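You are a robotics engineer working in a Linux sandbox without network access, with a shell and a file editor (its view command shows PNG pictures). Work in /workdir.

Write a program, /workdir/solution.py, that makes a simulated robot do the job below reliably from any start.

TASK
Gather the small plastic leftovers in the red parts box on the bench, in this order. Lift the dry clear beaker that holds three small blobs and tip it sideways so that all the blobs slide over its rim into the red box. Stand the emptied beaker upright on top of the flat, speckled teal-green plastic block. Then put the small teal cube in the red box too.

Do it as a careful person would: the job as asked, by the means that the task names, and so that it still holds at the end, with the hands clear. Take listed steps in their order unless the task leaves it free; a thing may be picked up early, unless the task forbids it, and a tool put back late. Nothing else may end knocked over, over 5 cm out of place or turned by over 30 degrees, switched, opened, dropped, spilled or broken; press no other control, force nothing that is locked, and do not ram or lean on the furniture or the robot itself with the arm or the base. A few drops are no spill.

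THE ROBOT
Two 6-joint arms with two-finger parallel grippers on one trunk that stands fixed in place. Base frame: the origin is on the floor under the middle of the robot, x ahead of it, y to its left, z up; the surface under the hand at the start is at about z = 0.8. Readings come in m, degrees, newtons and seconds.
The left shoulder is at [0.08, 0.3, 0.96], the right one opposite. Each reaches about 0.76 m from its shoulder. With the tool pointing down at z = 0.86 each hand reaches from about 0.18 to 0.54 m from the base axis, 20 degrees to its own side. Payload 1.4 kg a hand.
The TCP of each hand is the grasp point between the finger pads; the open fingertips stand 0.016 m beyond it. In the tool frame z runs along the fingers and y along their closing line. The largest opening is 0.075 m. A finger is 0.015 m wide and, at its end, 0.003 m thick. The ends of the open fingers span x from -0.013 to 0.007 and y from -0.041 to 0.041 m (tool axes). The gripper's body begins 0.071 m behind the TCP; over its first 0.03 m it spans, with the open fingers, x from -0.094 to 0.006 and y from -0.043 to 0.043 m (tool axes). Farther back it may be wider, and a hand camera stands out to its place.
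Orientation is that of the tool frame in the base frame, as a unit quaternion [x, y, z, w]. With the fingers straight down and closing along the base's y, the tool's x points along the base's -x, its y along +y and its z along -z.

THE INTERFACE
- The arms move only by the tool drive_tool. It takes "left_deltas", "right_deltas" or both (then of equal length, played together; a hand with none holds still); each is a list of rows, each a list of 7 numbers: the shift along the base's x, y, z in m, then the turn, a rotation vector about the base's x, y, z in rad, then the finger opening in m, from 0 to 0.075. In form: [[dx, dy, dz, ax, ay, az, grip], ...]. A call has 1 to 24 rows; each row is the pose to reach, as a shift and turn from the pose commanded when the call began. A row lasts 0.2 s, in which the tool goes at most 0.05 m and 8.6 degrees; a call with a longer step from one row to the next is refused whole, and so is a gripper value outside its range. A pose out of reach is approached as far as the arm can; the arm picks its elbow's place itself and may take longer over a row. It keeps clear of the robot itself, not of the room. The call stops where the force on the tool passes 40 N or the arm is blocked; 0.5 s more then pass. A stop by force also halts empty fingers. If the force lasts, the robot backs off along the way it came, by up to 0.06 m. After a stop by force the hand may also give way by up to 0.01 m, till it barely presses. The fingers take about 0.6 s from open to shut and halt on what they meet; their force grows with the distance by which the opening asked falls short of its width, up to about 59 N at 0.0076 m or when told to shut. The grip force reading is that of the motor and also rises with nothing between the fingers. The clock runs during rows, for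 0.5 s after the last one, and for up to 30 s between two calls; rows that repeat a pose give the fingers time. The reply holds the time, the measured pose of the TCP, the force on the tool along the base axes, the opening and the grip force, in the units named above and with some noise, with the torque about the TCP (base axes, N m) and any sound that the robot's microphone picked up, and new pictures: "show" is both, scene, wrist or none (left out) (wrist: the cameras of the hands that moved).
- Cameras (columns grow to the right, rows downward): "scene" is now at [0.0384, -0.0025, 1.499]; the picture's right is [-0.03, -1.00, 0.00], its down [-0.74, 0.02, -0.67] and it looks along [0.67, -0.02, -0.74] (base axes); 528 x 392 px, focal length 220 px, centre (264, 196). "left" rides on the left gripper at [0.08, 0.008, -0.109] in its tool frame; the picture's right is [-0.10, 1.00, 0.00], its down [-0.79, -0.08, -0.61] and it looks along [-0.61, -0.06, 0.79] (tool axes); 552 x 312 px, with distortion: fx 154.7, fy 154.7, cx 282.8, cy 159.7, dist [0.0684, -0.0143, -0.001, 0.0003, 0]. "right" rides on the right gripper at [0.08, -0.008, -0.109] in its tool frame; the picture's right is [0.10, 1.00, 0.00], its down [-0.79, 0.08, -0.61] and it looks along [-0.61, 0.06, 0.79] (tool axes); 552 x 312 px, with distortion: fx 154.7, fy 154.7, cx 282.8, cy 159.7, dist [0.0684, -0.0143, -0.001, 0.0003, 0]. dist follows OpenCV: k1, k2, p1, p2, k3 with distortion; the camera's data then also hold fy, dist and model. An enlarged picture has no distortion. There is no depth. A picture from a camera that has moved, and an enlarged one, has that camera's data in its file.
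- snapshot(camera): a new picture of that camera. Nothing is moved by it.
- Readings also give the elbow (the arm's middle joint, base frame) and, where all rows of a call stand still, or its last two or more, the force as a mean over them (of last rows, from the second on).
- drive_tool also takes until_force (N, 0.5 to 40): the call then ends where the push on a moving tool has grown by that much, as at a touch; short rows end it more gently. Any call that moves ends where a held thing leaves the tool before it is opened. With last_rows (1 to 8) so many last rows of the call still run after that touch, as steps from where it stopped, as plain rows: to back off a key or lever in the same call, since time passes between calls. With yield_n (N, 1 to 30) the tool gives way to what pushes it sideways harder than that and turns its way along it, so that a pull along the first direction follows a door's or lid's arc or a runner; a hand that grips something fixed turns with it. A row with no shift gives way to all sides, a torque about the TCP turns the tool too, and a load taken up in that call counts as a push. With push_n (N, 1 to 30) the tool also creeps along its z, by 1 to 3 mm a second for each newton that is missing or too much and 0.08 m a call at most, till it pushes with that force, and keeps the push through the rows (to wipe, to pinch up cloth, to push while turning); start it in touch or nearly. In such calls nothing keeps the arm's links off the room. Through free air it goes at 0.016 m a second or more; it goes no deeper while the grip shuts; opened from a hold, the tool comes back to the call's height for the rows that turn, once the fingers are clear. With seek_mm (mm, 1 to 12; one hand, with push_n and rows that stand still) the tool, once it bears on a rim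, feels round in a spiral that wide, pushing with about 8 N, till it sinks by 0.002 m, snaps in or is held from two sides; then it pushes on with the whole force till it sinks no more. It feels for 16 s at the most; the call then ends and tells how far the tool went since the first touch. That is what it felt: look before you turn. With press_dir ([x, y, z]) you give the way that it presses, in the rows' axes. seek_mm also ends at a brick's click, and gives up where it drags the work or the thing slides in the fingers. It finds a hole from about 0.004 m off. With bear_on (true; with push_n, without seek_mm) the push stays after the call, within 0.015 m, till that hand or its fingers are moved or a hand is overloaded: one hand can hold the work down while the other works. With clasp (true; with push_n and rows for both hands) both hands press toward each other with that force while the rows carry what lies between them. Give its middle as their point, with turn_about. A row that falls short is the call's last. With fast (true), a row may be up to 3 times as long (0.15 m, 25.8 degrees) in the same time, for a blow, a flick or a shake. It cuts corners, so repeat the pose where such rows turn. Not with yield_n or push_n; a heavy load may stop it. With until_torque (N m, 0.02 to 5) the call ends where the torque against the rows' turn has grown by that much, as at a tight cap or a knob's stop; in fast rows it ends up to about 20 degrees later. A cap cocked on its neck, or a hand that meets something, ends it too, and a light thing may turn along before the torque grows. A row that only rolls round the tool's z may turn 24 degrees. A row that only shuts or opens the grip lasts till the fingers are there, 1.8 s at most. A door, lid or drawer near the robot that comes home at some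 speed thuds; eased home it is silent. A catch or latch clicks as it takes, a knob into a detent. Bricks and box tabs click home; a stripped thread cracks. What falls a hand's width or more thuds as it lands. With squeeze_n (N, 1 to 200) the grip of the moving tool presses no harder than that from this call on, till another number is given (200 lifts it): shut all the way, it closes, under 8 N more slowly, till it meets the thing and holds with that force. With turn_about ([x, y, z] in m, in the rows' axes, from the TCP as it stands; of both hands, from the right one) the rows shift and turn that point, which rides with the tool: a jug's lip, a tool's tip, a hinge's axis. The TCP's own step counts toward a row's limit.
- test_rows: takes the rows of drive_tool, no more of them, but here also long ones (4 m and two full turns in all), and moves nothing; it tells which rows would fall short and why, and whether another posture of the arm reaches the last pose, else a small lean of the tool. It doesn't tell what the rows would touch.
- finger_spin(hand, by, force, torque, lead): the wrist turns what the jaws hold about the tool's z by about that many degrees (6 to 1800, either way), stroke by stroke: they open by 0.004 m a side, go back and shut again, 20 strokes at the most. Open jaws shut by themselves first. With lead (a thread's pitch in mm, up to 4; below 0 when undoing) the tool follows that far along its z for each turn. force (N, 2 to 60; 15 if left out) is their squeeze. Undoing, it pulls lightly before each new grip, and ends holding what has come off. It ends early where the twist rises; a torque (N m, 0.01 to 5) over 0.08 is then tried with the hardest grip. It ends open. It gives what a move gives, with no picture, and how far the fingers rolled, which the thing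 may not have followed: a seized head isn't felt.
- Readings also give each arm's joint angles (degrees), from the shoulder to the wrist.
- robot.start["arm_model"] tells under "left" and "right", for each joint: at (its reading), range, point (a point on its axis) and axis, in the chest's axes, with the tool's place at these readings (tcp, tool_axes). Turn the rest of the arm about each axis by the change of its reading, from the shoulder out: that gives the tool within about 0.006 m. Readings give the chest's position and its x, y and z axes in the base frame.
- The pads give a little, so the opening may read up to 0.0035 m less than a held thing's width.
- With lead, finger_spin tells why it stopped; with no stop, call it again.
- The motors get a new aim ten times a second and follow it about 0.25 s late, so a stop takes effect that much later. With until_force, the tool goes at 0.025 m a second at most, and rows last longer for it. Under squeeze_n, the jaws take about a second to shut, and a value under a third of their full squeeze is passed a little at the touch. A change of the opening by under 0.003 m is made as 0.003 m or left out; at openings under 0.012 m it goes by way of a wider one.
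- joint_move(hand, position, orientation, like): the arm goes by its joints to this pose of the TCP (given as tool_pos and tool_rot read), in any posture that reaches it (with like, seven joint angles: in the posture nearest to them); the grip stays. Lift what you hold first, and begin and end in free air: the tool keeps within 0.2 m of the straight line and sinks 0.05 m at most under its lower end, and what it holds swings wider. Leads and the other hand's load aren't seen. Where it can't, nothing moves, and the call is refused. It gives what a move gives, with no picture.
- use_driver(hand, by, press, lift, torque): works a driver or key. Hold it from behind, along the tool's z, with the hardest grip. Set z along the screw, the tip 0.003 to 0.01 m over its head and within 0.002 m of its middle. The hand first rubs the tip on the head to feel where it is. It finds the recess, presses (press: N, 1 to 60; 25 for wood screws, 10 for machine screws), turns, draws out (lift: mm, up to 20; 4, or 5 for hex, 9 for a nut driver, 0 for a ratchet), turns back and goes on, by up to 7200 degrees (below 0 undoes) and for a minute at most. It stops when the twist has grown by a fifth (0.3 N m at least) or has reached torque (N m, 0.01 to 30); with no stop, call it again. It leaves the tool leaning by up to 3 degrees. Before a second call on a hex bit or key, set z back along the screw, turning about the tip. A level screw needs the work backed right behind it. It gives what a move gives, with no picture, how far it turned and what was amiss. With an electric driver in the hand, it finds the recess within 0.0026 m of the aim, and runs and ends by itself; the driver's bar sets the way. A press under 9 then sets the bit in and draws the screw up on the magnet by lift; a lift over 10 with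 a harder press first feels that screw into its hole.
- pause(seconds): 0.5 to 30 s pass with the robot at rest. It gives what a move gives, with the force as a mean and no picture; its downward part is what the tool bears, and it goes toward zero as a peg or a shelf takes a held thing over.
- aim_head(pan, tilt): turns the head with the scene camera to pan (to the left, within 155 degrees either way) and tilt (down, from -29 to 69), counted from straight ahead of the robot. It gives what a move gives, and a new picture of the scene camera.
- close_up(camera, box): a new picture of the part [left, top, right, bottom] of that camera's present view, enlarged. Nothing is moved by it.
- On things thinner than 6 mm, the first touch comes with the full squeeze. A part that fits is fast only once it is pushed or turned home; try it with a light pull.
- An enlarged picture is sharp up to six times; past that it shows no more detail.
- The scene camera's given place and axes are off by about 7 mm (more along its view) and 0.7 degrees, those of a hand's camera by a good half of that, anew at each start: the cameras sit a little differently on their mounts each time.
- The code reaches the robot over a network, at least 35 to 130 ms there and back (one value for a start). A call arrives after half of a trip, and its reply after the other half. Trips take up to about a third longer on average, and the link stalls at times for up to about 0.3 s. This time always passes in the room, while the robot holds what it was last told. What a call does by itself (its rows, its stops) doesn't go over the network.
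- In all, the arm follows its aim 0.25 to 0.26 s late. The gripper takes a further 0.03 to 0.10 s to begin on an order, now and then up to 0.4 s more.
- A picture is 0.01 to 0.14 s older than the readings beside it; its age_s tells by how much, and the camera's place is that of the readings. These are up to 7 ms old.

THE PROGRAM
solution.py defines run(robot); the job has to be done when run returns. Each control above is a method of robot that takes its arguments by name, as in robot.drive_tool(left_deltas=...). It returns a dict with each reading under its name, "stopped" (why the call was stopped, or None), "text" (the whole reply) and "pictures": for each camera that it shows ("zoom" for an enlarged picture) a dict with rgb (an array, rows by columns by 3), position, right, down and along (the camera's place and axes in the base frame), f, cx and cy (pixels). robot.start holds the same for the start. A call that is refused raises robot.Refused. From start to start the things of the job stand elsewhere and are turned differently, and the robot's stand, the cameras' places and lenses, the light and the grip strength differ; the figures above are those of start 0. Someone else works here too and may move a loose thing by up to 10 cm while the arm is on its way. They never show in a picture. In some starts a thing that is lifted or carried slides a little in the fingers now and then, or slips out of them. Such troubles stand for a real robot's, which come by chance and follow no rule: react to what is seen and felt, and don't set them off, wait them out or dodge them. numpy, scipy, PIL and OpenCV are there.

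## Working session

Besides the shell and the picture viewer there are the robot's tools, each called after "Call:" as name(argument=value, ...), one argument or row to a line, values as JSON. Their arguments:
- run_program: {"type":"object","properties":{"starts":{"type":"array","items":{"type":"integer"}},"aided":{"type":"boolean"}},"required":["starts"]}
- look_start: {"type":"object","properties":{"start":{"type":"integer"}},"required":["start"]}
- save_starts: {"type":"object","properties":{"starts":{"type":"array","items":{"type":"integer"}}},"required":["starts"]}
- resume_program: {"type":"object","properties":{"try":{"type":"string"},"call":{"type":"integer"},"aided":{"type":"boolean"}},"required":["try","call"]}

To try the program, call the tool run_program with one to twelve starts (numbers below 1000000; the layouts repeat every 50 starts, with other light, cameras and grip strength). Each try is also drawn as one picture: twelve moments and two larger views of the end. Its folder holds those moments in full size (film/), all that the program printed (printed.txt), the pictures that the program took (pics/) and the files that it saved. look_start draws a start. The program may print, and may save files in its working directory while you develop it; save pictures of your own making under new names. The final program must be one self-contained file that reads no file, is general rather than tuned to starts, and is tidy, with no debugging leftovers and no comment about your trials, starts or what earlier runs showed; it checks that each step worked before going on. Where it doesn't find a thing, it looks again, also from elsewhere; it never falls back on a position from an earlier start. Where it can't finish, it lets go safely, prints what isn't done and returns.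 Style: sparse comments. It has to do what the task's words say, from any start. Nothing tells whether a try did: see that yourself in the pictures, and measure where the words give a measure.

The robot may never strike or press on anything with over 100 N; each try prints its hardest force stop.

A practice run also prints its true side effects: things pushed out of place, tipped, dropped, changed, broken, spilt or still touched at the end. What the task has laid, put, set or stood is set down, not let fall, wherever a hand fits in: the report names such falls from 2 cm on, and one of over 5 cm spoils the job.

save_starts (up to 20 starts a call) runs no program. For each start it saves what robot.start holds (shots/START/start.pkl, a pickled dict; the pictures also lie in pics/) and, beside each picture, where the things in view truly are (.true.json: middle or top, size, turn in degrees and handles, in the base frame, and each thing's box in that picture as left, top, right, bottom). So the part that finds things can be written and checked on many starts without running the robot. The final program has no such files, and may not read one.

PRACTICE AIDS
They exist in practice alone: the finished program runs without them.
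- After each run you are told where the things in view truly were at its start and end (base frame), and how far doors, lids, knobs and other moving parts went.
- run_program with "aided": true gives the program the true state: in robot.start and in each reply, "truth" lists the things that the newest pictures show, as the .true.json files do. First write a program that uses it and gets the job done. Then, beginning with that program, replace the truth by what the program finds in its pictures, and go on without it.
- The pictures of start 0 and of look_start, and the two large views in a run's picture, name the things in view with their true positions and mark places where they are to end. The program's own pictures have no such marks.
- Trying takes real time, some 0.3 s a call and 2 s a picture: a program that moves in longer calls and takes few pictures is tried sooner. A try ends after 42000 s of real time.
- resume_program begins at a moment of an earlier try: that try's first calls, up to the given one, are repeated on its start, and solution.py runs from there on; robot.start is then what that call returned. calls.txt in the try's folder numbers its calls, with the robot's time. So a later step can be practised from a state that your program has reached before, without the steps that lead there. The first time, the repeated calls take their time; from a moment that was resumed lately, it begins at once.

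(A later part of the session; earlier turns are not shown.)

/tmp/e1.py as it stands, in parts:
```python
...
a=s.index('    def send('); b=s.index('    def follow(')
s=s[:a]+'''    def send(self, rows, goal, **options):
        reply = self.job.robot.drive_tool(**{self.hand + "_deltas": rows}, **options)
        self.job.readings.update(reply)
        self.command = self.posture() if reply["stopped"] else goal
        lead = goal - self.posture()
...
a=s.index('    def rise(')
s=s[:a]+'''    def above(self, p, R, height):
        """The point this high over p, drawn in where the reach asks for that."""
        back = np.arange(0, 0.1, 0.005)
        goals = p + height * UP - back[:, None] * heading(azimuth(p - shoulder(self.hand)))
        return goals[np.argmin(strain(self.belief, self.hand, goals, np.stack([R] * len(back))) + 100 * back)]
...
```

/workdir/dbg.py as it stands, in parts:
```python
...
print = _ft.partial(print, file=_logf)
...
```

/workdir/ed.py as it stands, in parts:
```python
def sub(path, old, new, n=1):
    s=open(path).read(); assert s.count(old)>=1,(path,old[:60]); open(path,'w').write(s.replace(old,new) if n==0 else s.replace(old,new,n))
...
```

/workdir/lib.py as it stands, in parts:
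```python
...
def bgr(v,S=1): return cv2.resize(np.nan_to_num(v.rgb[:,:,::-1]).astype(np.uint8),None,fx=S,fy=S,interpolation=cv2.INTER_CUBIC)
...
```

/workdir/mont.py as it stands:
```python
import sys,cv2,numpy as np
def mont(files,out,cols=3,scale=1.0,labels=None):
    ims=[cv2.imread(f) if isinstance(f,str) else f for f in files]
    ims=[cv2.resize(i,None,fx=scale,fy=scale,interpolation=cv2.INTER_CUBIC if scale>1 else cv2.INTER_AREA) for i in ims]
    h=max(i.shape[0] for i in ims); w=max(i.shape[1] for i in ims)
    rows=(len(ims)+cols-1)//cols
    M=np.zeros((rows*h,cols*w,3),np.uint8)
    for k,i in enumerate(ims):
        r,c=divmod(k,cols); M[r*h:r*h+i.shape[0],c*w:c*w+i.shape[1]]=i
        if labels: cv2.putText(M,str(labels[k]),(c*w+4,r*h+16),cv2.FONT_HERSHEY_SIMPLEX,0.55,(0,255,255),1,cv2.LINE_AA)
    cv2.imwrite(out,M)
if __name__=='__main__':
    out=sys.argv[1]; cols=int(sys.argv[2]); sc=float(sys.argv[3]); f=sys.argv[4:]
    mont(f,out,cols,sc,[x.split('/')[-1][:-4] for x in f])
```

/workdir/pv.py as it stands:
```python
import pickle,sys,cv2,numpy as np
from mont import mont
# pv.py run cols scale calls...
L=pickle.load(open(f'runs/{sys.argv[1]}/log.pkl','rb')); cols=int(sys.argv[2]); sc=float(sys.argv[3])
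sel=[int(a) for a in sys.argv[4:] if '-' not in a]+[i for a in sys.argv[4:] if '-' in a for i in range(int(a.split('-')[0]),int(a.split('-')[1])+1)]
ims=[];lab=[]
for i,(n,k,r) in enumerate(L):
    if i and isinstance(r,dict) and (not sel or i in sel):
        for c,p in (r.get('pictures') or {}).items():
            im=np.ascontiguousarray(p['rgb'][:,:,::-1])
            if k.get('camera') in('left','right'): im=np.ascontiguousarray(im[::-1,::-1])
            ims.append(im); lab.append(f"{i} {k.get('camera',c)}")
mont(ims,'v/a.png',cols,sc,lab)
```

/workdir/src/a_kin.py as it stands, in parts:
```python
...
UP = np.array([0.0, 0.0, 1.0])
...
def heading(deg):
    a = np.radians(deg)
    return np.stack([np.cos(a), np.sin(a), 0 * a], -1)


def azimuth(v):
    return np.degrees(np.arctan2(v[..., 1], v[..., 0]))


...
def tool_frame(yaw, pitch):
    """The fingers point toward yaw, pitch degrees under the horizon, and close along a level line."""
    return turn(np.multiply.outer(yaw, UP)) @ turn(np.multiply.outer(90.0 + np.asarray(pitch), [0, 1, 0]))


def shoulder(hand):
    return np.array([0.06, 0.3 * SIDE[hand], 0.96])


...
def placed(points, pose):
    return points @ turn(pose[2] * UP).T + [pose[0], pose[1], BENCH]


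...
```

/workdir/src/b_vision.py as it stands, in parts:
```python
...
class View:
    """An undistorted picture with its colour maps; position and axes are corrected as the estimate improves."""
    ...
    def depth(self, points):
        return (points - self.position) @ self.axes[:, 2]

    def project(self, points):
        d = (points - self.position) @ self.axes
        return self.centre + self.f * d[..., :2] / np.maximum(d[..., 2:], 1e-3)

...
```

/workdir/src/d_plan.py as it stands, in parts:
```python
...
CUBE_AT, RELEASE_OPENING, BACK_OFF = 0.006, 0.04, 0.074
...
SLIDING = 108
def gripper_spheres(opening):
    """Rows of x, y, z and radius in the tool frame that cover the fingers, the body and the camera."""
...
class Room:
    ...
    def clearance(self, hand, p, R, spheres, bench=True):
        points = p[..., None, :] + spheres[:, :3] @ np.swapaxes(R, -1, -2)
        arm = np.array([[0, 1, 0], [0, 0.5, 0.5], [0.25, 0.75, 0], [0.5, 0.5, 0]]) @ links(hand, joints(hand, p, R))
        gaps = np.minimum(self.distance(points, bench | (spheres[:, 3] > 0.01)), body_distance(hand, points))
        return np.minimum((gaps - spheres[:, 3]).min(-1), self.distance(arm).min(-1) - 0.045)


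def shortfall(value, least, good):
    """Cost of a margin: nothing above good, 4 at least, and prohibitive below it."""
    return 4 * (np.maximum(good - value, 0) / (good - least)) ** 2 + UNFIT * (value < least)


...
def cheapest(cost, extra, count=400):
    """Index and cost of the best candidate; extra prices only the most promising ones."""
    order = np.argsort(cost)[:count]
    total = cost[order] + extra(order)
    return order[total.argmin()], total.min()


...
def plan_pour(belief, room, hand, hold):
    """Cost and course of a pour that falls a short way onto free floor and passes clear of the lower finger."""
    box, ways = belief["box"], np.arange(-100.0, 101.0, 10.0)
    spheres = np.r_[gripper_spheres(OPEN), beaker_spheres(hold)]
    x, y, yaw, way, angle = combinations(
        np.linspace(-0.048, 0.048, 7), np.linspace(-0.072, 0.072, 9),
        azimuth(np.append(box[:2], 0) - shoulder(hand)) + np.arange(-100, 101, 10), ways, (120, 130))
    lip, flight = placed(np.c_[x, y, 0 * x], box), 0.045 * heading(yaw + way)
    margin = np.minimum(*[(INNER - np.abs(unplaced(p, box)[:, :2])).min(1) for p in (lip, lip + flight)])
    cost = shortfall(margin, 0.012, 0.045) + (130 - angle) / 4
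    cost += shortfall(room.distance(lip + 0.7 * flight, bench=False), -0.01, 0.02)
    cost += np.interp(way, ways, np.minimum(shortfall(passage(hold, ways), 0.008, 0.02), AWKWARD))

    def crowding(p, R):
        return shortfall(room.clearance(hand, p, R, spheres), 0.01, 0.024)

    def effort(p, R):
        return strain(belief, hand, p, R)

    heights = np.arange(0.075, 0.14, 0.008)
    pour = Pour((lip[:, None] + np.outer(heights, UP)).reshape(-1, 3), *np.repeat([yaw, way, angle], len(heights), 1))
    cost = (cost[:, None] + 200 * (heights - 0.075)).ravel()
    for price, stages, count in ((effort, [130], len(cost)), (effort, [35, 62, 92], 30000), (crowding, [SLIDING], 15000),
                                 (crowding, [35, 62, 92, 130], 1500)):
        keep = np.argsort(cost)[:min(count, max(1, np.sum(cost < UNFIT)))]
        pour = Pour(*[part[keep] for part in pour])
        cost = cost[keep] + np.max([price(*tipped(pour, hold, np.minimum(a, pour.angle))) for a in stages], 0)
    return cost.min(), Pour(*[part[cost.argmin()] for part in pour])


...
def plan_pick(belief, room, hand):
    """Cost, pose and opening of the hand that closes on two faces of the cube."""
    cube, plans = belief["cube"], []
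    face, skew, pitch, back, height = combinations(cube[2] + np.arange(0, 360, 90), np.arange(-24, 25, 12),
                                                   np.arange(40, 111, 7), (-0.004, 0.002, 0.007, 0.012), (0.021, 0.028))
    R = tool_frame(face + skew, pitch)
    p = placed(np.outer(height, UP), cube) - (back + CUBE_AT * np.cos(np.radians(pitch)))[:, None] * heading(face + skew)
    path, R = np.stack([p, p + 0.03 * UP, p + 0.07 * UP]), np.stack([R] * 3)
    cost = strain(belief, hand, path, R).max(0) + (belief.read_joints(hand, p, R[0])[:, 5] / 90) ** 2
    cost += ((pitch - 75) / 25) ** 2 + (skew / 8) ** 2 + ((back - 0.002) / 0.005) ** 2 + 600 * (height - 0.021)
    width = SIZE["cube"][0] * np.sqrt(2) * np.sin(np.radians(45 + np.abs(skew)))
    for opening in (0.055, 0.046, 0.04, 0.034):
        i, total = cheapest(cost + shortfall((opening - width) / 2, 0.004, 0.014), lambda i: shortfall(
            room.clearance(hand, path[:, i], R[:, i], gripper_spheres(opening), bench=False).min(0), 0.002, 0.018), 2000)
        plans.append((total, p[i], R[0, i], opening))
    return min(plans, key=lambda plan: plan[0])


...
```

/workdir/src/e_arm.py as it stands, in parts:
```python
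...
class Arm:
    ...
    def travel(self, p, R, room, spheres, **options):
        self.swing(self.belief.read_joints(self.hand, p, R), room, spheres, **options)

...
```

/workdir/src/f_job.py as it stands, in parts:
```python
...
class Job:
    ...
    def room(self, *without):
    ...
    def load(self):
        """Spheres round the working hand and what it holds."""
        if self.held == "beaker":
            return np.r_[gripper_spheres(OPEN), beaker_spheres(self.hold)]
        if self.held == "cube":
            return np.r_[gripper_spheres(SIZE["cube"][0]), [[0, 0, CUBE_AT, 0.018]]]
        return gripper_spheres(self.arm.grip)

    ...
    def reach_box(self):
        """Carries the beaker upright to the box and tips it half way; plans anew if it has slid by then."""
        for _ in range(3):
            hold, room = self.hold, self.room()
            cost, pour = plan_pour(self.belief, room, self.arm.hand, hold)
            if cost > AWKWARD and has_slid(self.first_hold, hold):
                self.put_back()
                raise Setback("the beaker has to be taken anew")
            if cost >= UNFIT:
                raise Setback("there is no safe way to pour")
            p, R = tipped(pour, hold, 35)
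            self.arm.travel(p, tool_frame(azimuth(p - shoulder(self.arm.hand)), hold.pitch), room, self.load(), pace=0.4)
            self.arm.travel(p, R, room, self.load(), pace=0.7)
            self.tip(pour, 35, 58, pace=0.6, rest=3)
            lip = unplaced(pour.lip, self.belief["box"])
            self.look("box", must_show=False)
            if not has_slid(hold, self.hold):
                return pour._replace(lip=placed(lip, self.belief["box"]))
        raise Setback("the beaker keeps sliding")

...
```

```bash
cd /workdir && python - <<'E'
from ed import *
p='src/d_plan.py'
sub(p,'''    for price, stages, count in ((effort, [130], len(cost)), (effort, [35, 62, 92], 30000), (crowding, [SLIDING], 15000),
                                 (crowding, [35, 62, 92, 130], 1500)):''','''    for price, stages, count in ((effort, [130], len(cost)), (effort, [35, 62, 92], 30000),
                                 (crowding, [SLIDING], 15000), (crowding, [35, 62, 92, 130], 1500)):''')
sub(p,'''    p = placed(np.outer(height, UP), cube) - (back + CUBE_AT * np.cos(np.radians(pitch)))[:, None] * heading(face + skew)
''','''    behind = back + CUBE_AT * np.cos(np.radians(pitch))
    p = placed(np.outer(height, UP), cube) - behind[:, None] * heading(face + skew)
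''')
sub(p,'''        i, total = cheapest(cost + shortfall((opening - width) / 2, 0.004, 0.014), lambda i: shortfall(
            room.clearance(hand, path[:, i], R[:, i], gripper_spheres(opening), bench=False).min(0), 0.002, 0.018), 2000)
''','''        spheres = gripper_spheres(opening)
        i, total = cheapest(cost + shortfall((opening - width) / 2, 0.004, 0.014), lambda i: shortfall(
            room.clearance(hand, path[:, i], R[:, i], spheres, bench=False).min(0), 0.002, 0.018), 2000)
''')
sub('src/f_job.py','''            self.arm.travel(p, tool_frame(azimuth(p - shoulder(self.arm.hand)), hold.pitch), room, self.load(), pace=0.4)
''','''            level = tool_frame(azimuth(p - shoulder(self.arm.hand)), hold.pitch)
            self.arm.travel(p, level, room, self.load(), pace=0.4)
''')
E
awk 'length>120{print FILENAME": "FNR": "length}' src/*.py; ./build.sh dbg; cp -r src src_v5; cat /tmp/t46.out | python -c "
import sys,re
v=[]
for l in sys.stdin:
    s=[float(x) for x in re.findall(r'\(([\d.]+),',l)]
    if s: v.append((min(s),l.split()[0]))
    else: print(l[:150].strip())
print(len(v),sorted(v)[:8])"
```

```text
1543 solution.py
22 [(0.76, '022_start29'), (0.9, '021_start24'), (0.93, '021_start18'), (0.93, '025_start132'), (0.98, '021_start25'), (0.98, '022_start34'), (1.0, '021_start17'), (1.0, '021_start19')]
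```

Call:
run_program(
  starts=[71,72,73,74,75,76,79,80,84,85],
  aided=true,
)

```text
start 71: the program ran to its end; ended at 168 s after 86 calls; force stops 0; side effects: none; picture: runs/033_start71/film.png
truly, at the start (base frame, m): lab beaker middle [0.649, 0.078, 0.847], turned -137.0 degrees; red parts box middle [0.541, -0.132, 0.83], turned 172.0 degrees; printed block middle [0.441, 0.061, 0.811], turned -77.0 degrees; test cube middle [0.362, -0.154, 0.812], turned 76.0 degrees; laptop lid middle [0.504, -0.436, 0.813], turned to -0.0 degrees (shut 0.0, open 125.0); laptop middle [0.504, -0.436, 0.805], turned -90.0 degrees; printed bracket middle [0.552, -0.194, 0.821], turned -138.0 degrees; cable comb middle [0.521, -0.129, 0.811], turned -163.0 degrees; sponge middle [0.61, 0.18, 0.816]; printed bracket middle [0.569, -0.075, 0.821], turned 172.0 degrees; used print sheet middle [0.668, 0.375, 0.801], turned -90.0 degrees; printed pot middle [0.705, 0.54, 0.822], turned -90.0 degrees; glue stick middle [0.81, 0.2, 0.848], turned -90.0 degrees
truly, at the end (base frame, m): lab beaker middle [0.447, 0.061, 0.869], turned -164.0 degrees; red parts box middle [0.541, -0.132, 0.83], turned 172.0 degrees; purge blob middle [0.523, -0.046, 0.805], turned -39.0 degrees; printed block middle [0.441, 0.061, 0.811], turned -77.0 degrees; test cube middle [0.527, -0.17, 0.815], turned 50.0 degrees; laptop lid middle [0.504, -0.436, 0.813], turned to -0.0 degrees (shut 0.0, open 125.0); laptop middle [0.504, -0.436, 0.805], turned -90.0 degrees; printed bracket middle [0.552, -0.194, 0.821], turned -138.0 degrees; used print sheet middle [0.668, 0.375, 0.801], turned -90.0 degrees; cable comb middle [0.521, -0.13, 0.811], turned -162.0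 degrees; sponge middle [0.61, 0.18, 0.816]
truly, parts that move: laptop lid turns from 0 (shut) to 125 (open) degrees: -0 at the start, -0 to -0 on the way, -0 at the end; pliers handle turns from 0 (shut) to 28 (open) degrees: 0 at the start, 0 to 0 on the way, 0 at the end

start 72: the program ran to its end; ended at 183 s after 94 calls; force stops 0; side effects: none; picture: runs/033_start72/film.png
truly, at the start (base frame, m): lab beaker middle [0.476, 0.061, 0.847], turned -150.0 degrees; red parts box middle [0.675, -0.149, 0.83], turned -8.0 degrees; printed block middle [0.416, 0.176, 0.811], turned -166.0 degrees; test cube middle [0.469, -0.021, 0.812], turned -9.0 degrees; laptop lid middle [0.504, -0.436, 0.813], turned to -0.0 degrees (shut 0.0, open 125.0); laptop middle [0.504, -0.436, 0.805], turned -90.0 degrees; sponge middle [0.61, 0.18, 0.816]; printed bracket middle [0.647, -0.206, 0.821], turned -8.0 degrees; used print sheet middle [0.668, 0.375, 0.801], turned -90.0 degrees; printed bracket middle [0.663, -0.087, 0.821], turned 42.0 degrees; cable comb middle [0.695, -0.152, 0.811], turned 17.0 degrees; printed pot middle [0.705, 0.54, 0.822], turned -90.0 degrees; glue stick middle [0.81, 0.2, 0.848], turned -90.0 degrees
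truly, at the end (base frame, m): lab beaker middle [0.422, 0.182, 0.869], turned -141.0 degrees; red parts box middle [0.675, -0.149, 0.83], turned -8.0 degrees; printed block middle [0.416, 0.176, 0.811], turned -166.0 degrees; test cube middle [0.719, -0.097, 0.815], turned 13.0 degrees; laptop lid middle [0.504, -0.436, 0.813], turned to -0.0 degrees (shut 0.0, open 125.0); laptop middle [0.504, -0.436, 0.805], turned -90.0 degrees; used print sheet middle [0.668, 0.375, 0.801], turned -90.0 degrees
truly, parts that move: laptop lid turns from 0 (shut) to 125 (open) degrees: -0 at the start, -0 to -0 on the way, -0 at the end; pliers handle turns from 0 (shut) to 28 (open) degrees: 0 at the start, 0 to 0 on the way, 0 at the end

start 73: the program ran to its end; ended at 172 s after 86 calls; force stops 0; side effects: none; picture: runs/033_start73/film.png
truly, at the start (base frame, m): lab beaker middle [0.535, -0.076, 0.847], turned 21.0 degrees; red parts box middle [0.461, -0.239, 0.83], turned 87.0 degrees; printed block middle [0.399, 0.041, 0.811], turned -107.0 degrees; test cube middle [0.293, -0.056, 0.812], turned 174.0 degrees; printed bracket middle [0.4, -0.256, 0.821], turned 137.0 degrees; cable comb middle [0.462, -0.219, 0.811], turned 112.0 degrees; printed bracket middle [0.52, -0.262, 0.821], turned 87.0 degrees; laptop lid middle [0.454, -0.486, 0.813], turned to -0.0 degrees (shut 0.0, open 125.0); laptop middle [0.454, -0.486, 0.805], turned -90.0 degrees; used print sheet middle [0.618, 0.325, 0.801], turned -90.0 degrees; sponge middle [0.56, 0.13, 0.816]; printed pot middle [0.655, 0.49, 0.822], turned -90.0 degrees; printed gear middle [0.728, 0.485, 0.81], turned -90.0 degrees; glue stick middle [0.76, 0.15, 0.848], turned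 -90.0 degrees; sanding block middle [0.56, 0.665, 0.815], turned 0.0 degrees; beaker of water middle [0.8, 0.235, 0.847], turned -90.0 degrees
truly, at the end (base frame, m): lab beaker middle [0.405, 0.043, 0.869], turned 60.0 degrees; red parts box middle [0.461, -0.239, 0.83], turned 87.0 degrees; printed block middle [0.399, 0.041, 0.811], turned -107.0 degrees; test cube middle [0.457, -0.274, 0.815], turned 173.0 degrees; laptop lid middle [0.454, -0.486, 0.813], turned to -0.0 degrees (shut 0.0, open 125.0); laptop middle [0.454, -0.486, 0.805], turned -90.0 degrees; printed bracket middle [0.4, -0.256, 0.821], turned 137.0 degrees; printed bracket middle [0.52, -0.262, 0.821], turned 87.0 degrees; cable comb middle [0.462, -0.219, 0.811], turned 112.0 degrees; used print sheet middle [0.618, 0.325, 0.801], turned -90.0 degrees; printed pot middle [0.655, 0.49, 0.822], turned -90.0 degrees; sanding block middle [0.56, 0.665, 0.815], turned 0.0 degrees
truly, parts that move: laptop lid turns from 0 (shut) to 125 (open) degrees: -0 at the start, -0 to -0 on the way, -0 at the end; pliers handle turns from 0 (shut) to 28 (open) degrees: 0 at the start, 0 to 0 on the way, 0 at the end

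start 74: the program ran to its end; ended at 201 s after 103 calls; force stops 0; side effects: none; picture: runs/033_start74/film.png
truly, at the start (base frame, m): lab beaker middle [0.656, 0.003, 0.847], turned 176.0 degrees; red parts box middle [0.543, -0.16, 0.83], turned -84.0 degrees; printed block middle [0.416, 0.247, 0.811], turned 28.0 degrees; test cube middle [0.326, 0.025, 0.812], turned -100.0 degrees; laptop lid middle [0.504, -0.436, 0.813], turned to -0.0 degrees (shut 0.0, open 125.0); laptop middle [0.504, -0.436, 0.805], turned -90.0 degrees; printed bracket middle [0.481, -0.146, 0.821], turned -84.0 degrees; cable comb middle [0.545, -0.18, 0.811], turned -59.0 degrees; sponge middle [0.61, 0.18, 0.816]; printed bracket middle [0.601, -0.134, 0.821], turned -34.0 degrees; used print sheet middle [0.668, 0.375, 0.801], turned -90.0 degrees; printed pot middle [0.705, 0.54, 0.822], turned -90.0 degrees; glue stick middle [0.81, 0.2, 0.848], turned -90.0 degrees
truly, at the end (base frame, m): lab beaker middle [0.417, 0.247, 0.869], turned -128.0 degrees; red parts box middle [0.543, -0.16, 0.83], turned -84.0 degrees; purge blob middle [0.514, -0.151, 0.805], turned -166.0 degrees; printed block middle [0.416, 0.247, 0.811], turned 28.0 degrees; test cube middle [0.53, -0.125, 0.815], turned -89.0 degrees; laptop lid middle [0.504, -0.436, 0.813], turned to -0.0 degrees (shut 0.0, open 125.0); laptop middle [0.504, -0.436, 0.805], turned -90.0 degrees; printed bracket middle [0.481, -0.146, 0.821], turned -84.0 degrees; cable comb middle [0.545, -0.18, 0.811], turned -59.0 degrees
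truly, parts that move: laptop lid turns from 0 (shut) to 125 (open) degrees: -0 at the start, -0 to -0 on the way, -0 at the end; pliers handle turns from 0 (shut) to 28 (open) degrees: 0 at the start, 0 to 0 on the way, 0 at the end
Setback: the cube is not where it was

start 75: the program ran to its end; ended at 169 s after 91 calls; force stops 0; side effects: none; picture: runs/033_start75/film.png
truly, at the start (base frame, m): lab beaker middle [0.634, 0.062, 0.847], turned 68.0 degrees; red parts box middle [0.646, -0.155, 0.83], turned 1.0 degrees; printed block middle [0.357, 0.23, 0.811], turned 108.0 degrees; test cube middle [0.511, -0.133, 0.812], turned -89.0 degrees; laptop lid middle [0.504, -0.436, 0.813], turned to -0.0 degrees (shut 0.0, open 125.0); laptop middle [0.504, -0.436, 0.805], turned -90.0 degrees; printed bracket middle [0.627, -0.215, 0.821], turned 1.0 degrees; sponge middle [0.61, 0.18, 0.816]; used print sheet middle [0.668, 0.375, 0.801], turned -90.0 degrees; printed bracket middle [0.625, -0.095, 0.821], turned 51.0 degrees; cable comb middle [0.666, -0.155, 0.811], turned 26.0 degrees; printed pot middle [0.705, 0.54, 0.822], turned -90.0 degrees; glue stick middle [0.81, 0.2, 0.848], turned -90.0 degrees
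truly, at the end (base frame, m): lab beaker middle [0.359, 0.233, 0.869], turned 98.0 degrees; red parts box middle [0.647, -0.155, 0.83], turned 1.0 degrees; printed block middle [0.357, 0.23, 0.811], turned 108.0 degrees; test cube middle [0.688, -0.205, 0.815], turned -106.0 degrees; laptop lid middle [0.504, -0.436, 0.813], turned to -0.0 degrees (shut 0.0, open 125.0); laptop middle [0.504, -0.436, 0.805], turned -90.0 degrees; printed bracket middle [0.628, -0.215, 0.821], turned 1.0 degrees; used print sheet middle [0.668, 0.375, 0.801], turned -90.0 degrees
truly, parts that move: laptop lid turns from 0 (shut) to 125 (open) degrees: -0 at the start, -0 to -0 on the way, -0 at the end; pliers handle turns from 0 (shut) to 28 (open) degrees: 0 at the start, 0 to 0 on the way, 0 at the end

start 76: the program ran to its end; ended at 188 s after 101 calls; force stops 0; side effects: none; picture: runs/033_start76/film.png
truly, at the start (base frame, m): lab beaker middle [0.574, 0.064, 0.847], turned 124.0 degrees; red parts box middle [0.596, -0.111, 0.83], turned -94.0 degrees; printed block middle [0.362, 0.046, 0.811], turned -62.0 degrees; test cube middle [0.384, -0.095, 0.812], turned 145.0 degrees; laptop lid middle [0.454, -0.436, 0.813], turned to -0.0 degrees (shut 0.0, open 125.0); laptop middle [0.454, -0.436, 0.805], turned -90.0 degrees; sponge middle [0.56, 0.18, 0.816]; used print sheet middle [0.618, 0.375, 0.801], turned -90.0 degrees; cable comb middle [0.595, -0.131, 0.811], turned -69.0 degrees; printed bracket middle [0.538, -0.087, 0.821], turned -94.0 degrees; printed bracket middle [0.657, -0.095, 0.821], turned -44.0 degrees; printed pot middle [0.655, 0.54, 0.822], turned -90.0 degrees; glue stick middle [0.76, 0.2, 0.848],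 turned -90.0 degrees; beaker of water middle [0.8, 0.285, 0.847], turned -90.0 degrees; printed gear middle [0.728, 0.535, 0.81], turned -90.0 degrees
truly, at the end (base frame, m): lab beaker middle [0.363, 0.043, 0.869], turned 174.0 degrees; red parts box middle [0.596, -0.111, 0.83], turned -94.0 degrees; printed block middle [0.362, 0.046, 0.811], turned -62.0 degrees; test cube middle [0.594, -0.067, 0.815], turned 169.0 degrees; laptop lid middle [0.454, -0.436, 0.813], turned to -0.0 degrees (shut 0.0, open 125.0); laptop middle [0.454, -0.436, 0.805], turned -90.0 degrees; used print sheet middle [0.618, 0.375, 0.801], turned -90.0 degrees; sponge middle [0.56, 0.18, 0.816]; printed pot middle [0.655, 0.54, 0.822], turned -90.0 degrees
truly, parts that move: laptop lid turns from 0 (shut) to 125 (open) degrees: -0 at the start, -0 to -0 on the way, -0 at the end; pliers handle turns from 0 (shut) to 28 (open) degrees: 0 at the start, 0 to 0 on the way, 0 at the end

start 79: the program ran to its end; ended at 389 s after 235 calls; force stops 0; side effects: beaker tipped; picture: runs/033_start79/film.png
truly, at the start (base frame, m): lab beaker middle [0.595, 0.061, 0.847], turned -92.0 degrees; red parts box middle [0.585, -0.135, 0.83], turned 162.0 degrees; printed block middle [0.472, 0.146, 0.811], turned -102.0 degrees; test cube middle [0.439, -0.193, 0.812], turned 148.0 degrees; laptop lid middle [0.504, -0.436, 0.813], turned to -0.0 degrees (shut 0.0, open 125.0); laptop middle [0.504, -0.436, 0.805], turned -90.0 degrees; printed bracket middle [0.585, -0.198, 0.821], turned -148.0 degrees; cable comb middle [0.566, -0.129, 0.811], turned -173.0 degrees; sponge middle [0.61, 0.18, 0.816]; used print sheet middle [0.668, 0.375, 0.801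], turned -90.0 degrees; printed bracket middle [0.623, -0.084, 0.821], turned 162.0 degrees; printed pot middle [0.705, 0.54, 0.822], turned -90.0 degrees; glue stick middle [0.81, 0.2, 0.848], turned -90.0 degrees
truly, at the end (base frame, m): lab beaker middle [0.49, 0.059, 0.835], turned -83.0 degrees; red parts box middle [0.585, -0.135, 0.83], turned 162.0 degrees; printed block middle [0.461, 0.157, 0.811], turned -110.0 degrees; test cube middle [0.439, -0.193, 0.812], turned 148.0 degrees; laptop lid middle [0.504, -0.436, 0.813], turned to -0.0 degrees (shut 0.0, open 125.0); laptop middle [0.504, -0.436, 0.805], turned -90.0 degrees; printed bracket middle [0.585, -0.198, 0.821], turned -148.0 degrees; used print sheet middle [0.668, 0.375, 0.801], turned -90.0 degrees
truly, parts that move: laptop lid turns from 0 (shut) to 125 (open) degrees: -0 at the start, -0 to -0 on the way, -0 at the end; pliers handle turns from 0 (shut) to 28 (open) degrees: 0 at the start, 0 to 0 on the way, 0 at the end
Setback: the right arm did not finish its move (stopped in row 6 (right hand): the held thing left the tool; the commanded pose is now the measured one) | Setback: cannot find the beaker | Setback: cannot find the beaker | Setback: cannot find the beaker | Setback: cannot find the beaker | Setback: cannot find the beaker | Setback: cannot find the beaker | Setback: cannot find the beaker | Setback

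start 80: the program ran to its end; ended at 189 s after 100 calls; force stops 0; side effects: none; picture: runs/033_start80/film.png
truly, at the start (base frame, m): lab beaker middle [0.445, -0.014, 0.847], turned -130.0 degrees; red parts box middle [0.666, -0.156, 0.83], turned 39.0 degrees; printed block middle [0.425, 0.114, 0.811], turned -120.0 degrees; test cube middle [0.393, -0.148, 0.812], turned -27.0 degrees; laptop lid middle [0.504, -0.486, 0.813], turned to -0.0 degrees (shut 0.0, open 125.0); laptop middle [0.504, -0.486, 0.805], turned -90.0 degrees; sponge middle [0.61, 0.13, 0.816]; printed bracket middle [0.613, -0.122, 0.821], turned 89.0 degrees; used print sheet middle [0.668, 0.325, 0.801], turned -90.0 degrees; printed bracket middle [0.688, -0.215, 0.821], turned 39.0 degrees; cable comb middle [0.681, -0.143, 0.811], turned 64.0 degrees; printed pot middle [0.705, 0.49, 0.822], turned -90.0 degrees; sanding block middle [0.61, 0.665, 0.815], turned 0.0 degrees; printed gear middle [0.778, 0.485, 0.81], turned -90.0 degrees; glue stick middle [0.81, 0.15, 0.848], turned -90.0 degrees
truly, at the end (base frame, m): lab beaker middle [0.427, 0.117, 0.869], turned -118.0 degrees; red parts box middle [0.666, -0.156, 0.83], turned 39.0 degrees; printed block middle [0.425, 0.114, 0.811], turned -120.0 degrees; test cube middle [0.737, -0.171, 0.815], turned 18.0 degrees; laptop lid middle [0.504, -0.486, 0.813], turned to -0.0 degrees (shut 0.0, open 125.0); laptop middle [0.504, -0.486, 0.805], turned -90.0 degrees
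truly, parts that move: laptop lid turns from 0 (shut) to 125 (open) degrees: -0 at the start, -0 to -0 on the way, -0 at the end; pliers handle turns from 0 (shut) to 28 (open) degrees: 0 at the start, 0 to 0 on the way, 0 at the end
Setback: the cube is not where it was

start 84: the program ran to its end; ended at 194 s after 101 calls; force stops 0; side effects: none; picture: runs/033_start84/film.png
truly, at the start (base frame, m): lab beaker middle [0.643, -0.09, 0.847], turned 26.0 degrees; red parts box middle [0.606, -0.242, 0.83], turned -92.0 degrees; printed block middle [0.445, 0.121, 0.811], turned -25.0 degrees; test cube middle [0.322, -0.085, 0.812], turned -157.0 degrees; printed bracket middle [0.547, -0.22, 0.821], turned -92.0 degrees; cable comb middle [0.605, -0.262, 0.811], turned -67.0 degrees; laptop lid middle [0.504, -0.536, 0.813], turned to -0.0 degrees (shut 0.0, open 125.0); laptop middle [0.504, -0.536, 0.805], turned -90.0 degrees; printed bracket middle [0.667, -0.224, 0.821], turned -42.0 degrees; used print sheet middle [0.668, 0.275, 0.801], turned -90.0 degrees; sponge middle [0.61, 0.08, 0.816]; printed pot middle [0.705, 0.44, 0.822], turned -90.0 degrees; sanding block middle [0.61, 0.615, 0.815], turned 0.0 degrees; printed gear middle [0.778, 0.435, 0.81], turned -90.0 degrees
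truly, at the end (base frame, m): lab beaker middle [0.444, 0.117, 0.869], turned 61.0 degrees; red parts box middle [0.605, -0.243, 0.83], turned -92.0 degrees; printed block middle [0.445, 0.121, 0.811], turned -25.0 degrees; test cube middle [0.61, -0.201, 0.815], turned -115.0 degrees; laptop lid middle [0.504, -0.536, 0.813], turned to -0.0 degrees (shut 0.0, open 125.0); laptop middle [0.504, -0.536, 0.805], turned -90.0 degrees; printed bracket middle [0.545, -0.222, 0.821], turned -91.0 degrees; cable comb middle [0.604, -0.263, 0.811], turned -66.0 degrees; sanding block middle [0.61, 0.615, 0.815], turned 0.0 degrees
truly, parts that move: laptop lid turns from 0 (shut) to 125 (open) degrees: -0 at the start, -0 to -0 on the way, -0 at the end; pliers handle turns from 0 (shut) to 28 (open) degrees: 0 at the start, 0 to 0 on the way, 0 at the end
Setback: the cube is not where it was

start 85: the program ran to its end; ended at 225 s after 109 calls; force stops 0; side effects: none; picture: runs/033_start85/film.png
truly, at the start (base frame, m): lab beaker middle [0.624, -0.036, 0.847], turned 159.0 degrees; red parts box middle [0.524, -0.194, 0.83], turned -88.0 degrees; printed block middle [0.324, 0.061, 0.811], turned 30.0 degrees; test cube middle [0.306, -0.045, 0.812], turned -71.0 degrees; printed bracket middle [0.463, -0.176, 0.821], turned -88.0 degrees; cable comb middle [0.525, -0.214, 0.811], turned -63.0 degrees; laptop lid middle [0.504, -0.486, 0.813], turned to -0.0 degrees (shut 0.0, open 125.0); laptop middle [0.504, -0.486, 0.805], turned -90.0 degrees; printed bracket middle [0.583, -0.172, 0.821], turned -38.0 degrees; sponge middle [0.61, 0.13, 0.816]; used print sheet middle [0.668, 0.325, 0.801], turned -90.0 degrees; printed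 pot middle [0.705, 0.49, 0.822], turned -90.0 degrees; sanding block middle [0.61, 0.665, 0.815], turned 0.0 degrees; printed gear middle [0.778, 0.485, 0.81], turned -90.0 degrees; glue stick middle [0.81, 0.15, 0.848], turned -90.0 degrees
truly, at the end (base frame, m): lab beaker middle [0.327, 0.064, 0.869], turned -171.0 degrees; red parts box middle [0.524, -0.194, 0.83], turned -88.0 degrees; printed block middle [0.324, 0.061, 0.811], turned 30.0 degrees; test cube middle [0.521, -0.161, 0.815], turned -2.0 degrees; laptop lid middle [0.504, -0.486, 0.813], turned to -0.0 degrees (shut 0.0, open 125.0); laptop middle [0.504, -0.486, 0.805], turned -90.0 degrees; printed bracket middle [0.463, -0.176, 0.821], turned -88.0 degrees; cable comb middle [0.524, -0.214, 0.811], turned -64.0 degrees; printed bracket middle [0.583, -0.171, 0.821], turned -40.0 degrees; used print sheet middle [0.668, 0.325, 0.801], turned -90.0 degrees
truly, parts that move: laptop lid turns from 0 (shut) to 125 (open) degrees: -0 at the start, -0 to -0 on the way, -0 at the end; pliers handle turns from 0 (shut) to 28 (open) degrees: 0 at the start, 0 to 0 on the way, 0 at the end
Setback: the cube is not where it was
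```

```bash
cd /workdir && export OMP_NUM_THREADS=1 OPENBLAS_NUM_THREADS=1; python t36.py 032 033; grep -n -m1 -B32 "Setback" runs/033_start79/log.txt | cut -c1-210; cat t42.py | head -30
```

```text
032_69 w20 z0.07 (28,-21 z5) (15,-27 z5) (35,6 z5)
032_70 w40 z0.08 (65,11 z5) (88,60 z5) (32,2 z8)
033_71 w-40 z0.09 (53,23 z5) (134,78 z5) (-11,-2 z5)
033_72 w40 z0.09 (86,3 z5) (16,-11 z5) (58,-56 z5)
033_73 w20 z0.07 (63,-12 z5) (-5,29 z5) (22,-27 z5)
033_74 w-20 z0.07 (70,35 z9) (4,26 z5) (38,11 z5)
033_75 w-40 z0.07 (43,-49 z8) (23,39 z5) (16,-29 z5)
033_76 w40 z0.08 (35,-28 z10) (27,15 z5) (80,49 z5)
033_80 w-40 z0.09 (44,-11 z5) (31,-19 z5) (77,8 z5)
033_84 w-20 z0.07 (34,-36 z9) (49,31 z5) (22,-29 z5)
033_85 w20 z0.07 (-47,-52 z5) (8,-36 z5) (-17,11 z21)
33 33
7-#7 close_up
8-#8 close_up
9-#9 close_up
10-  agree {'beaker': [0.93, 0.0, 42.0]} J  L 
11-  survey {'box': [0.582, -0.127, 161.421], 'block': [0.471, 0.155, 77.579], 'cube': [0.437, -0.184, 58.239], 'beaker': [0.594, 0.068, 87.0]} 0.0 False
12-== take_beaker
13-  plan_beaker ('right', Hold(at=array([-0.002,  0.   ,  0.062]), pitch=32), np.float64(34.54057839584259))
14-#10 t26.8 r n15 d[132.5 307.2 -53. ] p[0.4563, -0.1179, 1.0198] q[25 23 69 62 90  1] F[-4.4, -2.4, -2.6] gap 0.075 0.1 
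15-#11 snapshot
16-  agree {'box': [1.0, 0.0, 81.0], 'block': [1.0, 0.0, 34.0], 'beaker': [0.45, 0.0, 42.0]} J [ 0.4  0.8 -0.1  1.4 -0.2 -4.5] L [-0.   0.   0.1  0.3  0.3  0.3]
17-  plan_beaker ('right', Hold(at=array([-0.002,  0.   ,  0.062]), pitch=32), np.float64(34.381093612356494))
18-#12 t36.4 r n10 d[ 75.6 140.1  -3.5] p[0.5339, 0.0206, 1.0193] q[34 43 44 50 90  4] F[-6.9, -5.3, -2.4] gap 0.075 0.1 
19-#13 snapshot
20-  agree {'box': [1.0, 0.0, 32.0], 'block': [1.0, 0.0, 25.0], 'beaker': [0.64, 0.0, 42.0]} J [-0.2  0.8 -0.3  1.9 -0.7 -5.4] L [-0.2 -0.   0.   1.1 -0.   0.1]
21-#14 t40.0 r n13 d[  2.9   9.8 -78.9] p[0.5402, 0.032, 0.9476] q[34 31 92 -4 91  6] F[0.1, -0.1, 2.5] gap 0.075 0.1 
22-#15 t41.8 r n6 d[ -3.4  -0.4 -44.7] p[0.5367, 0.0321, 0.8987] q[ 35  35  97 -13  91   6] F[-0.5, -0.5, 1.4] gap 0.075 0.0 
23-  settled [-1.5  0.4 -4. ] side 1.1 [ 0.   0.1 -0.1]
24-#16 snapshot
25-  agree {'block': [0.98, 0.0, 59.0]} J [-0.3  1.1 -0.9  2.6 -0.7 -5.8] L [-0.3  0.   0.   1.1 -0.1 -0.4]
26-#17 close_up
27-  glass [ 3.  -0.1  1.1] tilt 2.7 clarity 0.47
28-#18 t45.2 r n11 d[23.8 15.7 -7.2] p[0.5584, 0.0473, 0.8913] q[ 34  41  89 -11  90   6] F[-3.9, -2.7, 0.8] gap 0.075 0.1 
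29-  settled [-0.8 -0.3 -0.5] side 0.2 [-0.   0.1  0.2]
30-#19 snapshot
31-  agree {'block': [0.98, 0.0, 41.0]} J [-0.3  1.1 -0.9  2.7 -0.7 -5.7] L [-0.3  0.1  0.   0.9  0.1 -0.3]
32-#20 close_up
33-  glass [0.7 0.  0.9] tilt 3.0 clarity 0.52
34-  settled [-1.2 -0.2 -0.3] side 0.5 [-0.   0.2  0.3]
35-#21 t49.8 r n17 d[ 29.5  21.6 -15.7] p[0.5876, 0.0678, 0.876] q[35 50 77 -8 90  6] F[-5.4, -4.7, 1.3] gap 0.075 0.0 
36-  settled [-1.4 -0.1 -0.3] side 0.8 [ 0.  -0.   0.2]
37-#22 t51.6 r n5 d[0. 0. 0.] p[0.5877, 0.0681, 0.8762] q[35 50 77 -8 90  6] F[-1.7, -1.8, 1.8] gap 0.069 30.0 
38-#23 t53.8 r n6 d[ -0.6  -0.4 104.2] p[0.5897, 0.0681, 0.9613] q[34 45 65  9 90  6] F[4.3, 1.6, 1.5] gap 0.0502 0.0 stopped in row 6 (right hand): the held thing left the tool; the commanded pose is now the m
39:Setback: the right arm did not finish its move (stopped in row 6 (right hand): the held thing left the tool; the commanded pose is now the measured one)
from lib import *
for d in sorted(glob.glob('runs/0[0-9][0-9]_start*')):
    if not (os.path.exists(d+'/log.pkl') and os.path.exists(d+'/log.txt')): continue
    if 'left the tool' not in open(d+'/log.txt').read() and 'slipped' not in open(d+'/log.txt').read(): continue
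    L=pickle.load(open(d+'/log.pkl','rb')); held=None; last={}
    for i,(n,k,r) in enumerate(L):
        if not isinstance(r,dict): continue
        if n=='drive_tool':
            h='left' if 'left_deltas' in k else 'right'
            if 'squeeze_n' in k and r[h+'_finger_gap']>0.015: held=('lab beaker' if r[h+'_finger_gap']>.05 else 'test cube',i,k['squeeze_n'],r['time_s'],tool(r,h),dict(last)); continue
            if held and k[h+'_deltas'][-1][6]>0: held=None
            if held and r[h+'_finger_gap']<(0.06 if held[0]=='lab beaker' else 0.015):
                after=[t for _,_,rr in L[i+2:] if isinstance(rr,dict) for t in rr.get('truth') or [] if t['name']==held[0]]
                p,R=tool(r,h); p0,R0=held[4]; f=heading(azimuth(R0[:,2]))
                if after and held[0] in held[5]:
                    dd=np.array(after[0]['centre'])-held[5][held[0]]['centre']
                    print(d[5:],held[0][-6:],'F',held[2],'call+',i-held[1],'dt',round(r['time_s']-held[3],1),'up',round((p-p0)[2]*1e3),'moved',round(length((p-p0)[:2])*1e3),'land fwd/side',round(dd@f*1e3),round(dd@np.cross(UP,f)*1e3),'tilt',after[0].get('tilt'),'pitch',round(np.degrees(np.arcsin(-R0[2,2]))),(r['stopped'] or '')[:16],len(k[h+'_deltas']))
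                held=None
        for t in r.get('truth') or []: last[t['name']]=t
```

View /workdir/runs/033_start79/film.png

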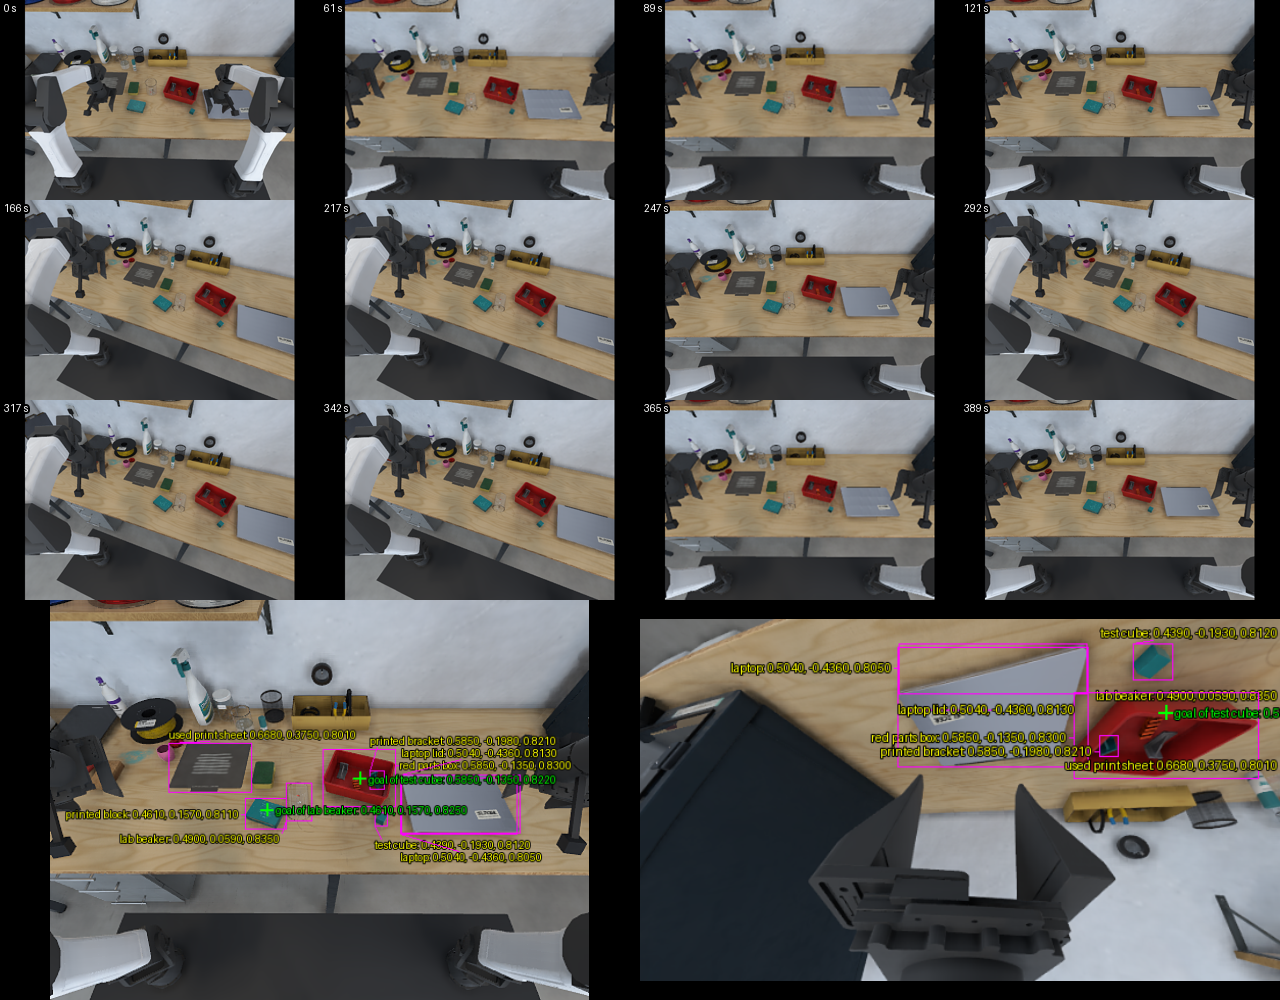

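```bash
cd /workdir && export OMP_NUM_THREADS=1 OPENBLAS_NUM_THREADS=1; python t42.py; grep -n -m12 -A14 "left the tool" runs/033_start79/log.txt | cut -c1-100 | sed -n 3,22p; ls runs | wc -l
```

```text
012_start28 beaker F 30 call+ 1 dt 3.5 up 73 moved 28 land fwd/side -21 -1 tilt 0 pitch 28 stopped in row 9 10
012_start31 beaker F 30 call+ 3 dt 4.8 up 125 moved 108 land fwd/side -26 -55 tilt 0 pitch 21 stopped in row 5 9
014_start31 beaker F 30 call+ 1 dt 2.1 up 92 moved 1 land fwd/side -10 -10 tilt 0 pitch 22 stopped in row 7 7
014_start32 beaker F 30 call+ 1 dt 1.8 up 88 moved 1 land fwd/side 83 -68 tilt 89 pitch 24 stopped in row 6 6
021_start21 beaker F 30 call+ 1 dt 2.4 up 85 moved 23 land fwd/side -23 -3 tilt 0 pitch 31 stopped in row 8 8
022_start29 beaker F 30 call+ 1 dt 2.4 up 90 moved 1 land fwd/side 18 -4 tilt 0 pitch 30 stopped in row 7 7
022_start35 beaker F 30 call+ 1 dt 2.6 up 86 moved 2 land fwd/side -9 -2 tilt 0 pitch 31 stopped in row 6 6
022_start39 beaker F 30 call+ 1 dt 1.9 up 86 moved 6 land fwd/side -15 -5 tilt 0 pitch 28 stopped in row 6 7
028_start60 beaker F 30 call+ 3 dt 4.8 up 125 moved 148 land fwd/side -108 -33 tilt 89 pitch 21 stopped in row 6 10
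033_start79 beaker F 30 call+ 1 dt 2.2 up 85 moved 2 land fwd/side -88 57 tilt 89 pitch 29 stopped in row 6 6
40-#24 pause
41-#25 t56.8 r n4 d[-0.3 -0.2 39.5] p[0.5903, 0.0672, 0.9904] q[34 45 59 16 90  6] F[-0.6, 0.0, -1.9
42-#26 t60.8 r n17 d[-266.  -490.7   71. ] p[0.3284, -0.4212, 1.0709] q[-24 -10  95  65  90   0] F[3
43-#27 t62.8 r n5 d[0. 0. 0.] p[0.3281, -0.4212, 1.0708] q[-24 -10  95  65  90   0] F[2.7, -0.4, 1.9
44-#28 close_up
45-#29 close_up
46-#30 aim_head
47-#31 close_up
48-#32 close_up
49-#33 aim_head
50-#34 close_up
51-#35 close_up
52-#36 aim_head
53-#37 close_up
125
```

```bash
cd /workdir && export OMP_NUM_THREADS=1 OPENBLAS_NUM_THREADS=1; cat > t47.py <<'E'
from lib import *
ims=[];lab=[]
for run in ('014_start32','028_start60','033_start79'):
    L=pickle.load(open(f'runs/{run}/log.pkl','rb'))
    k=[i for i,(n,kw,r) in enumerate(L) if isinstance(r,dict) and 'left the tool' in (r.get('stopped') or '')][0]
    best=None; blobs={}
    for i in range(k+1,len(L)):
        n,kw,r=L[i]
        if not isinstance(r,dict): continue
        T=r.get('truth') or []
        for t in T:
            if 'blob' in t['name']: blobs[tuple(np.round(t['centre'],2))]=1
        b=[t for t in T if t['name']=='lab beaker']
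        if b and n=='close_up':
            v=View(r['pictures']['zoom'],'scene'); c=np.array(b[0]['centre']); sc=v.f/v.depth(c)
            if best is None or sc>best[0]: best=(sc,v,c,b[0],i)
    sc,v,c,t,i=best; uv=v.project(c); h=int(0.13*sc)
    im=cv2.getRectSubPix(bgr(v),(2*h,2*h),tuple(map(float,uv))); ims.append(cv2.resize(im,(420,420),interpolation=cv2.INTER_CUBIC)); lab.append(f'{run} {i}')
    print(run,{k:t[k] for k in t if k not in('box',)},list(blobs))
mont(ims,'v/a.png',3,1,lab)
E
python t47.py
```

```text
014_start32 {'name': 'lab beaker', 'centre': [0.742, 0.037, 0.833], 'size': [0.075, 0.071, 0.095], 'yaw': 108.0, 'tilt': 90, 'foot_top_z': [0.782, 0.885]} []
028_start60 {'name': 'lab beaker', 'centre': [0.59, 0.118, 0.834], 'size': [0.075, 0.071, 0.095], 'yaw': -138.0, 'tilt': 89, 'foot_top_z': [0.791, 0.877]} [(np.float64(0.47), np.float64(0.18), np.float64(0.8)), (np.float64(0.51), np.float64(0.25), np.float64(0.8))]
033_start79 {'name': 'lab beaker', 'centre': [0.49, 0.059, 0.835], 'size': [0.075, 0.071, 0.095], 'yaw': -83.0, 'tilt': 89, 'foot_top_z': [0.792, 0.877]} []
```

View /workdir/v/a.png

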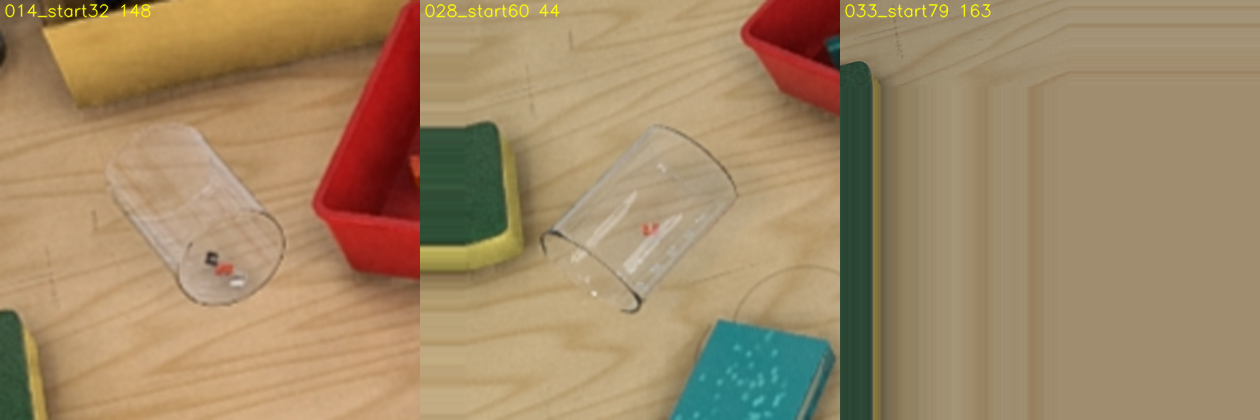

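```bash
cd /workdir && export OMP_NUM_THREADS=1 OPENBLAS_NUM_THREADS=1; python pv.py 033_start79 2 1.3 28 29 39-44
```

```text
(no output)
```

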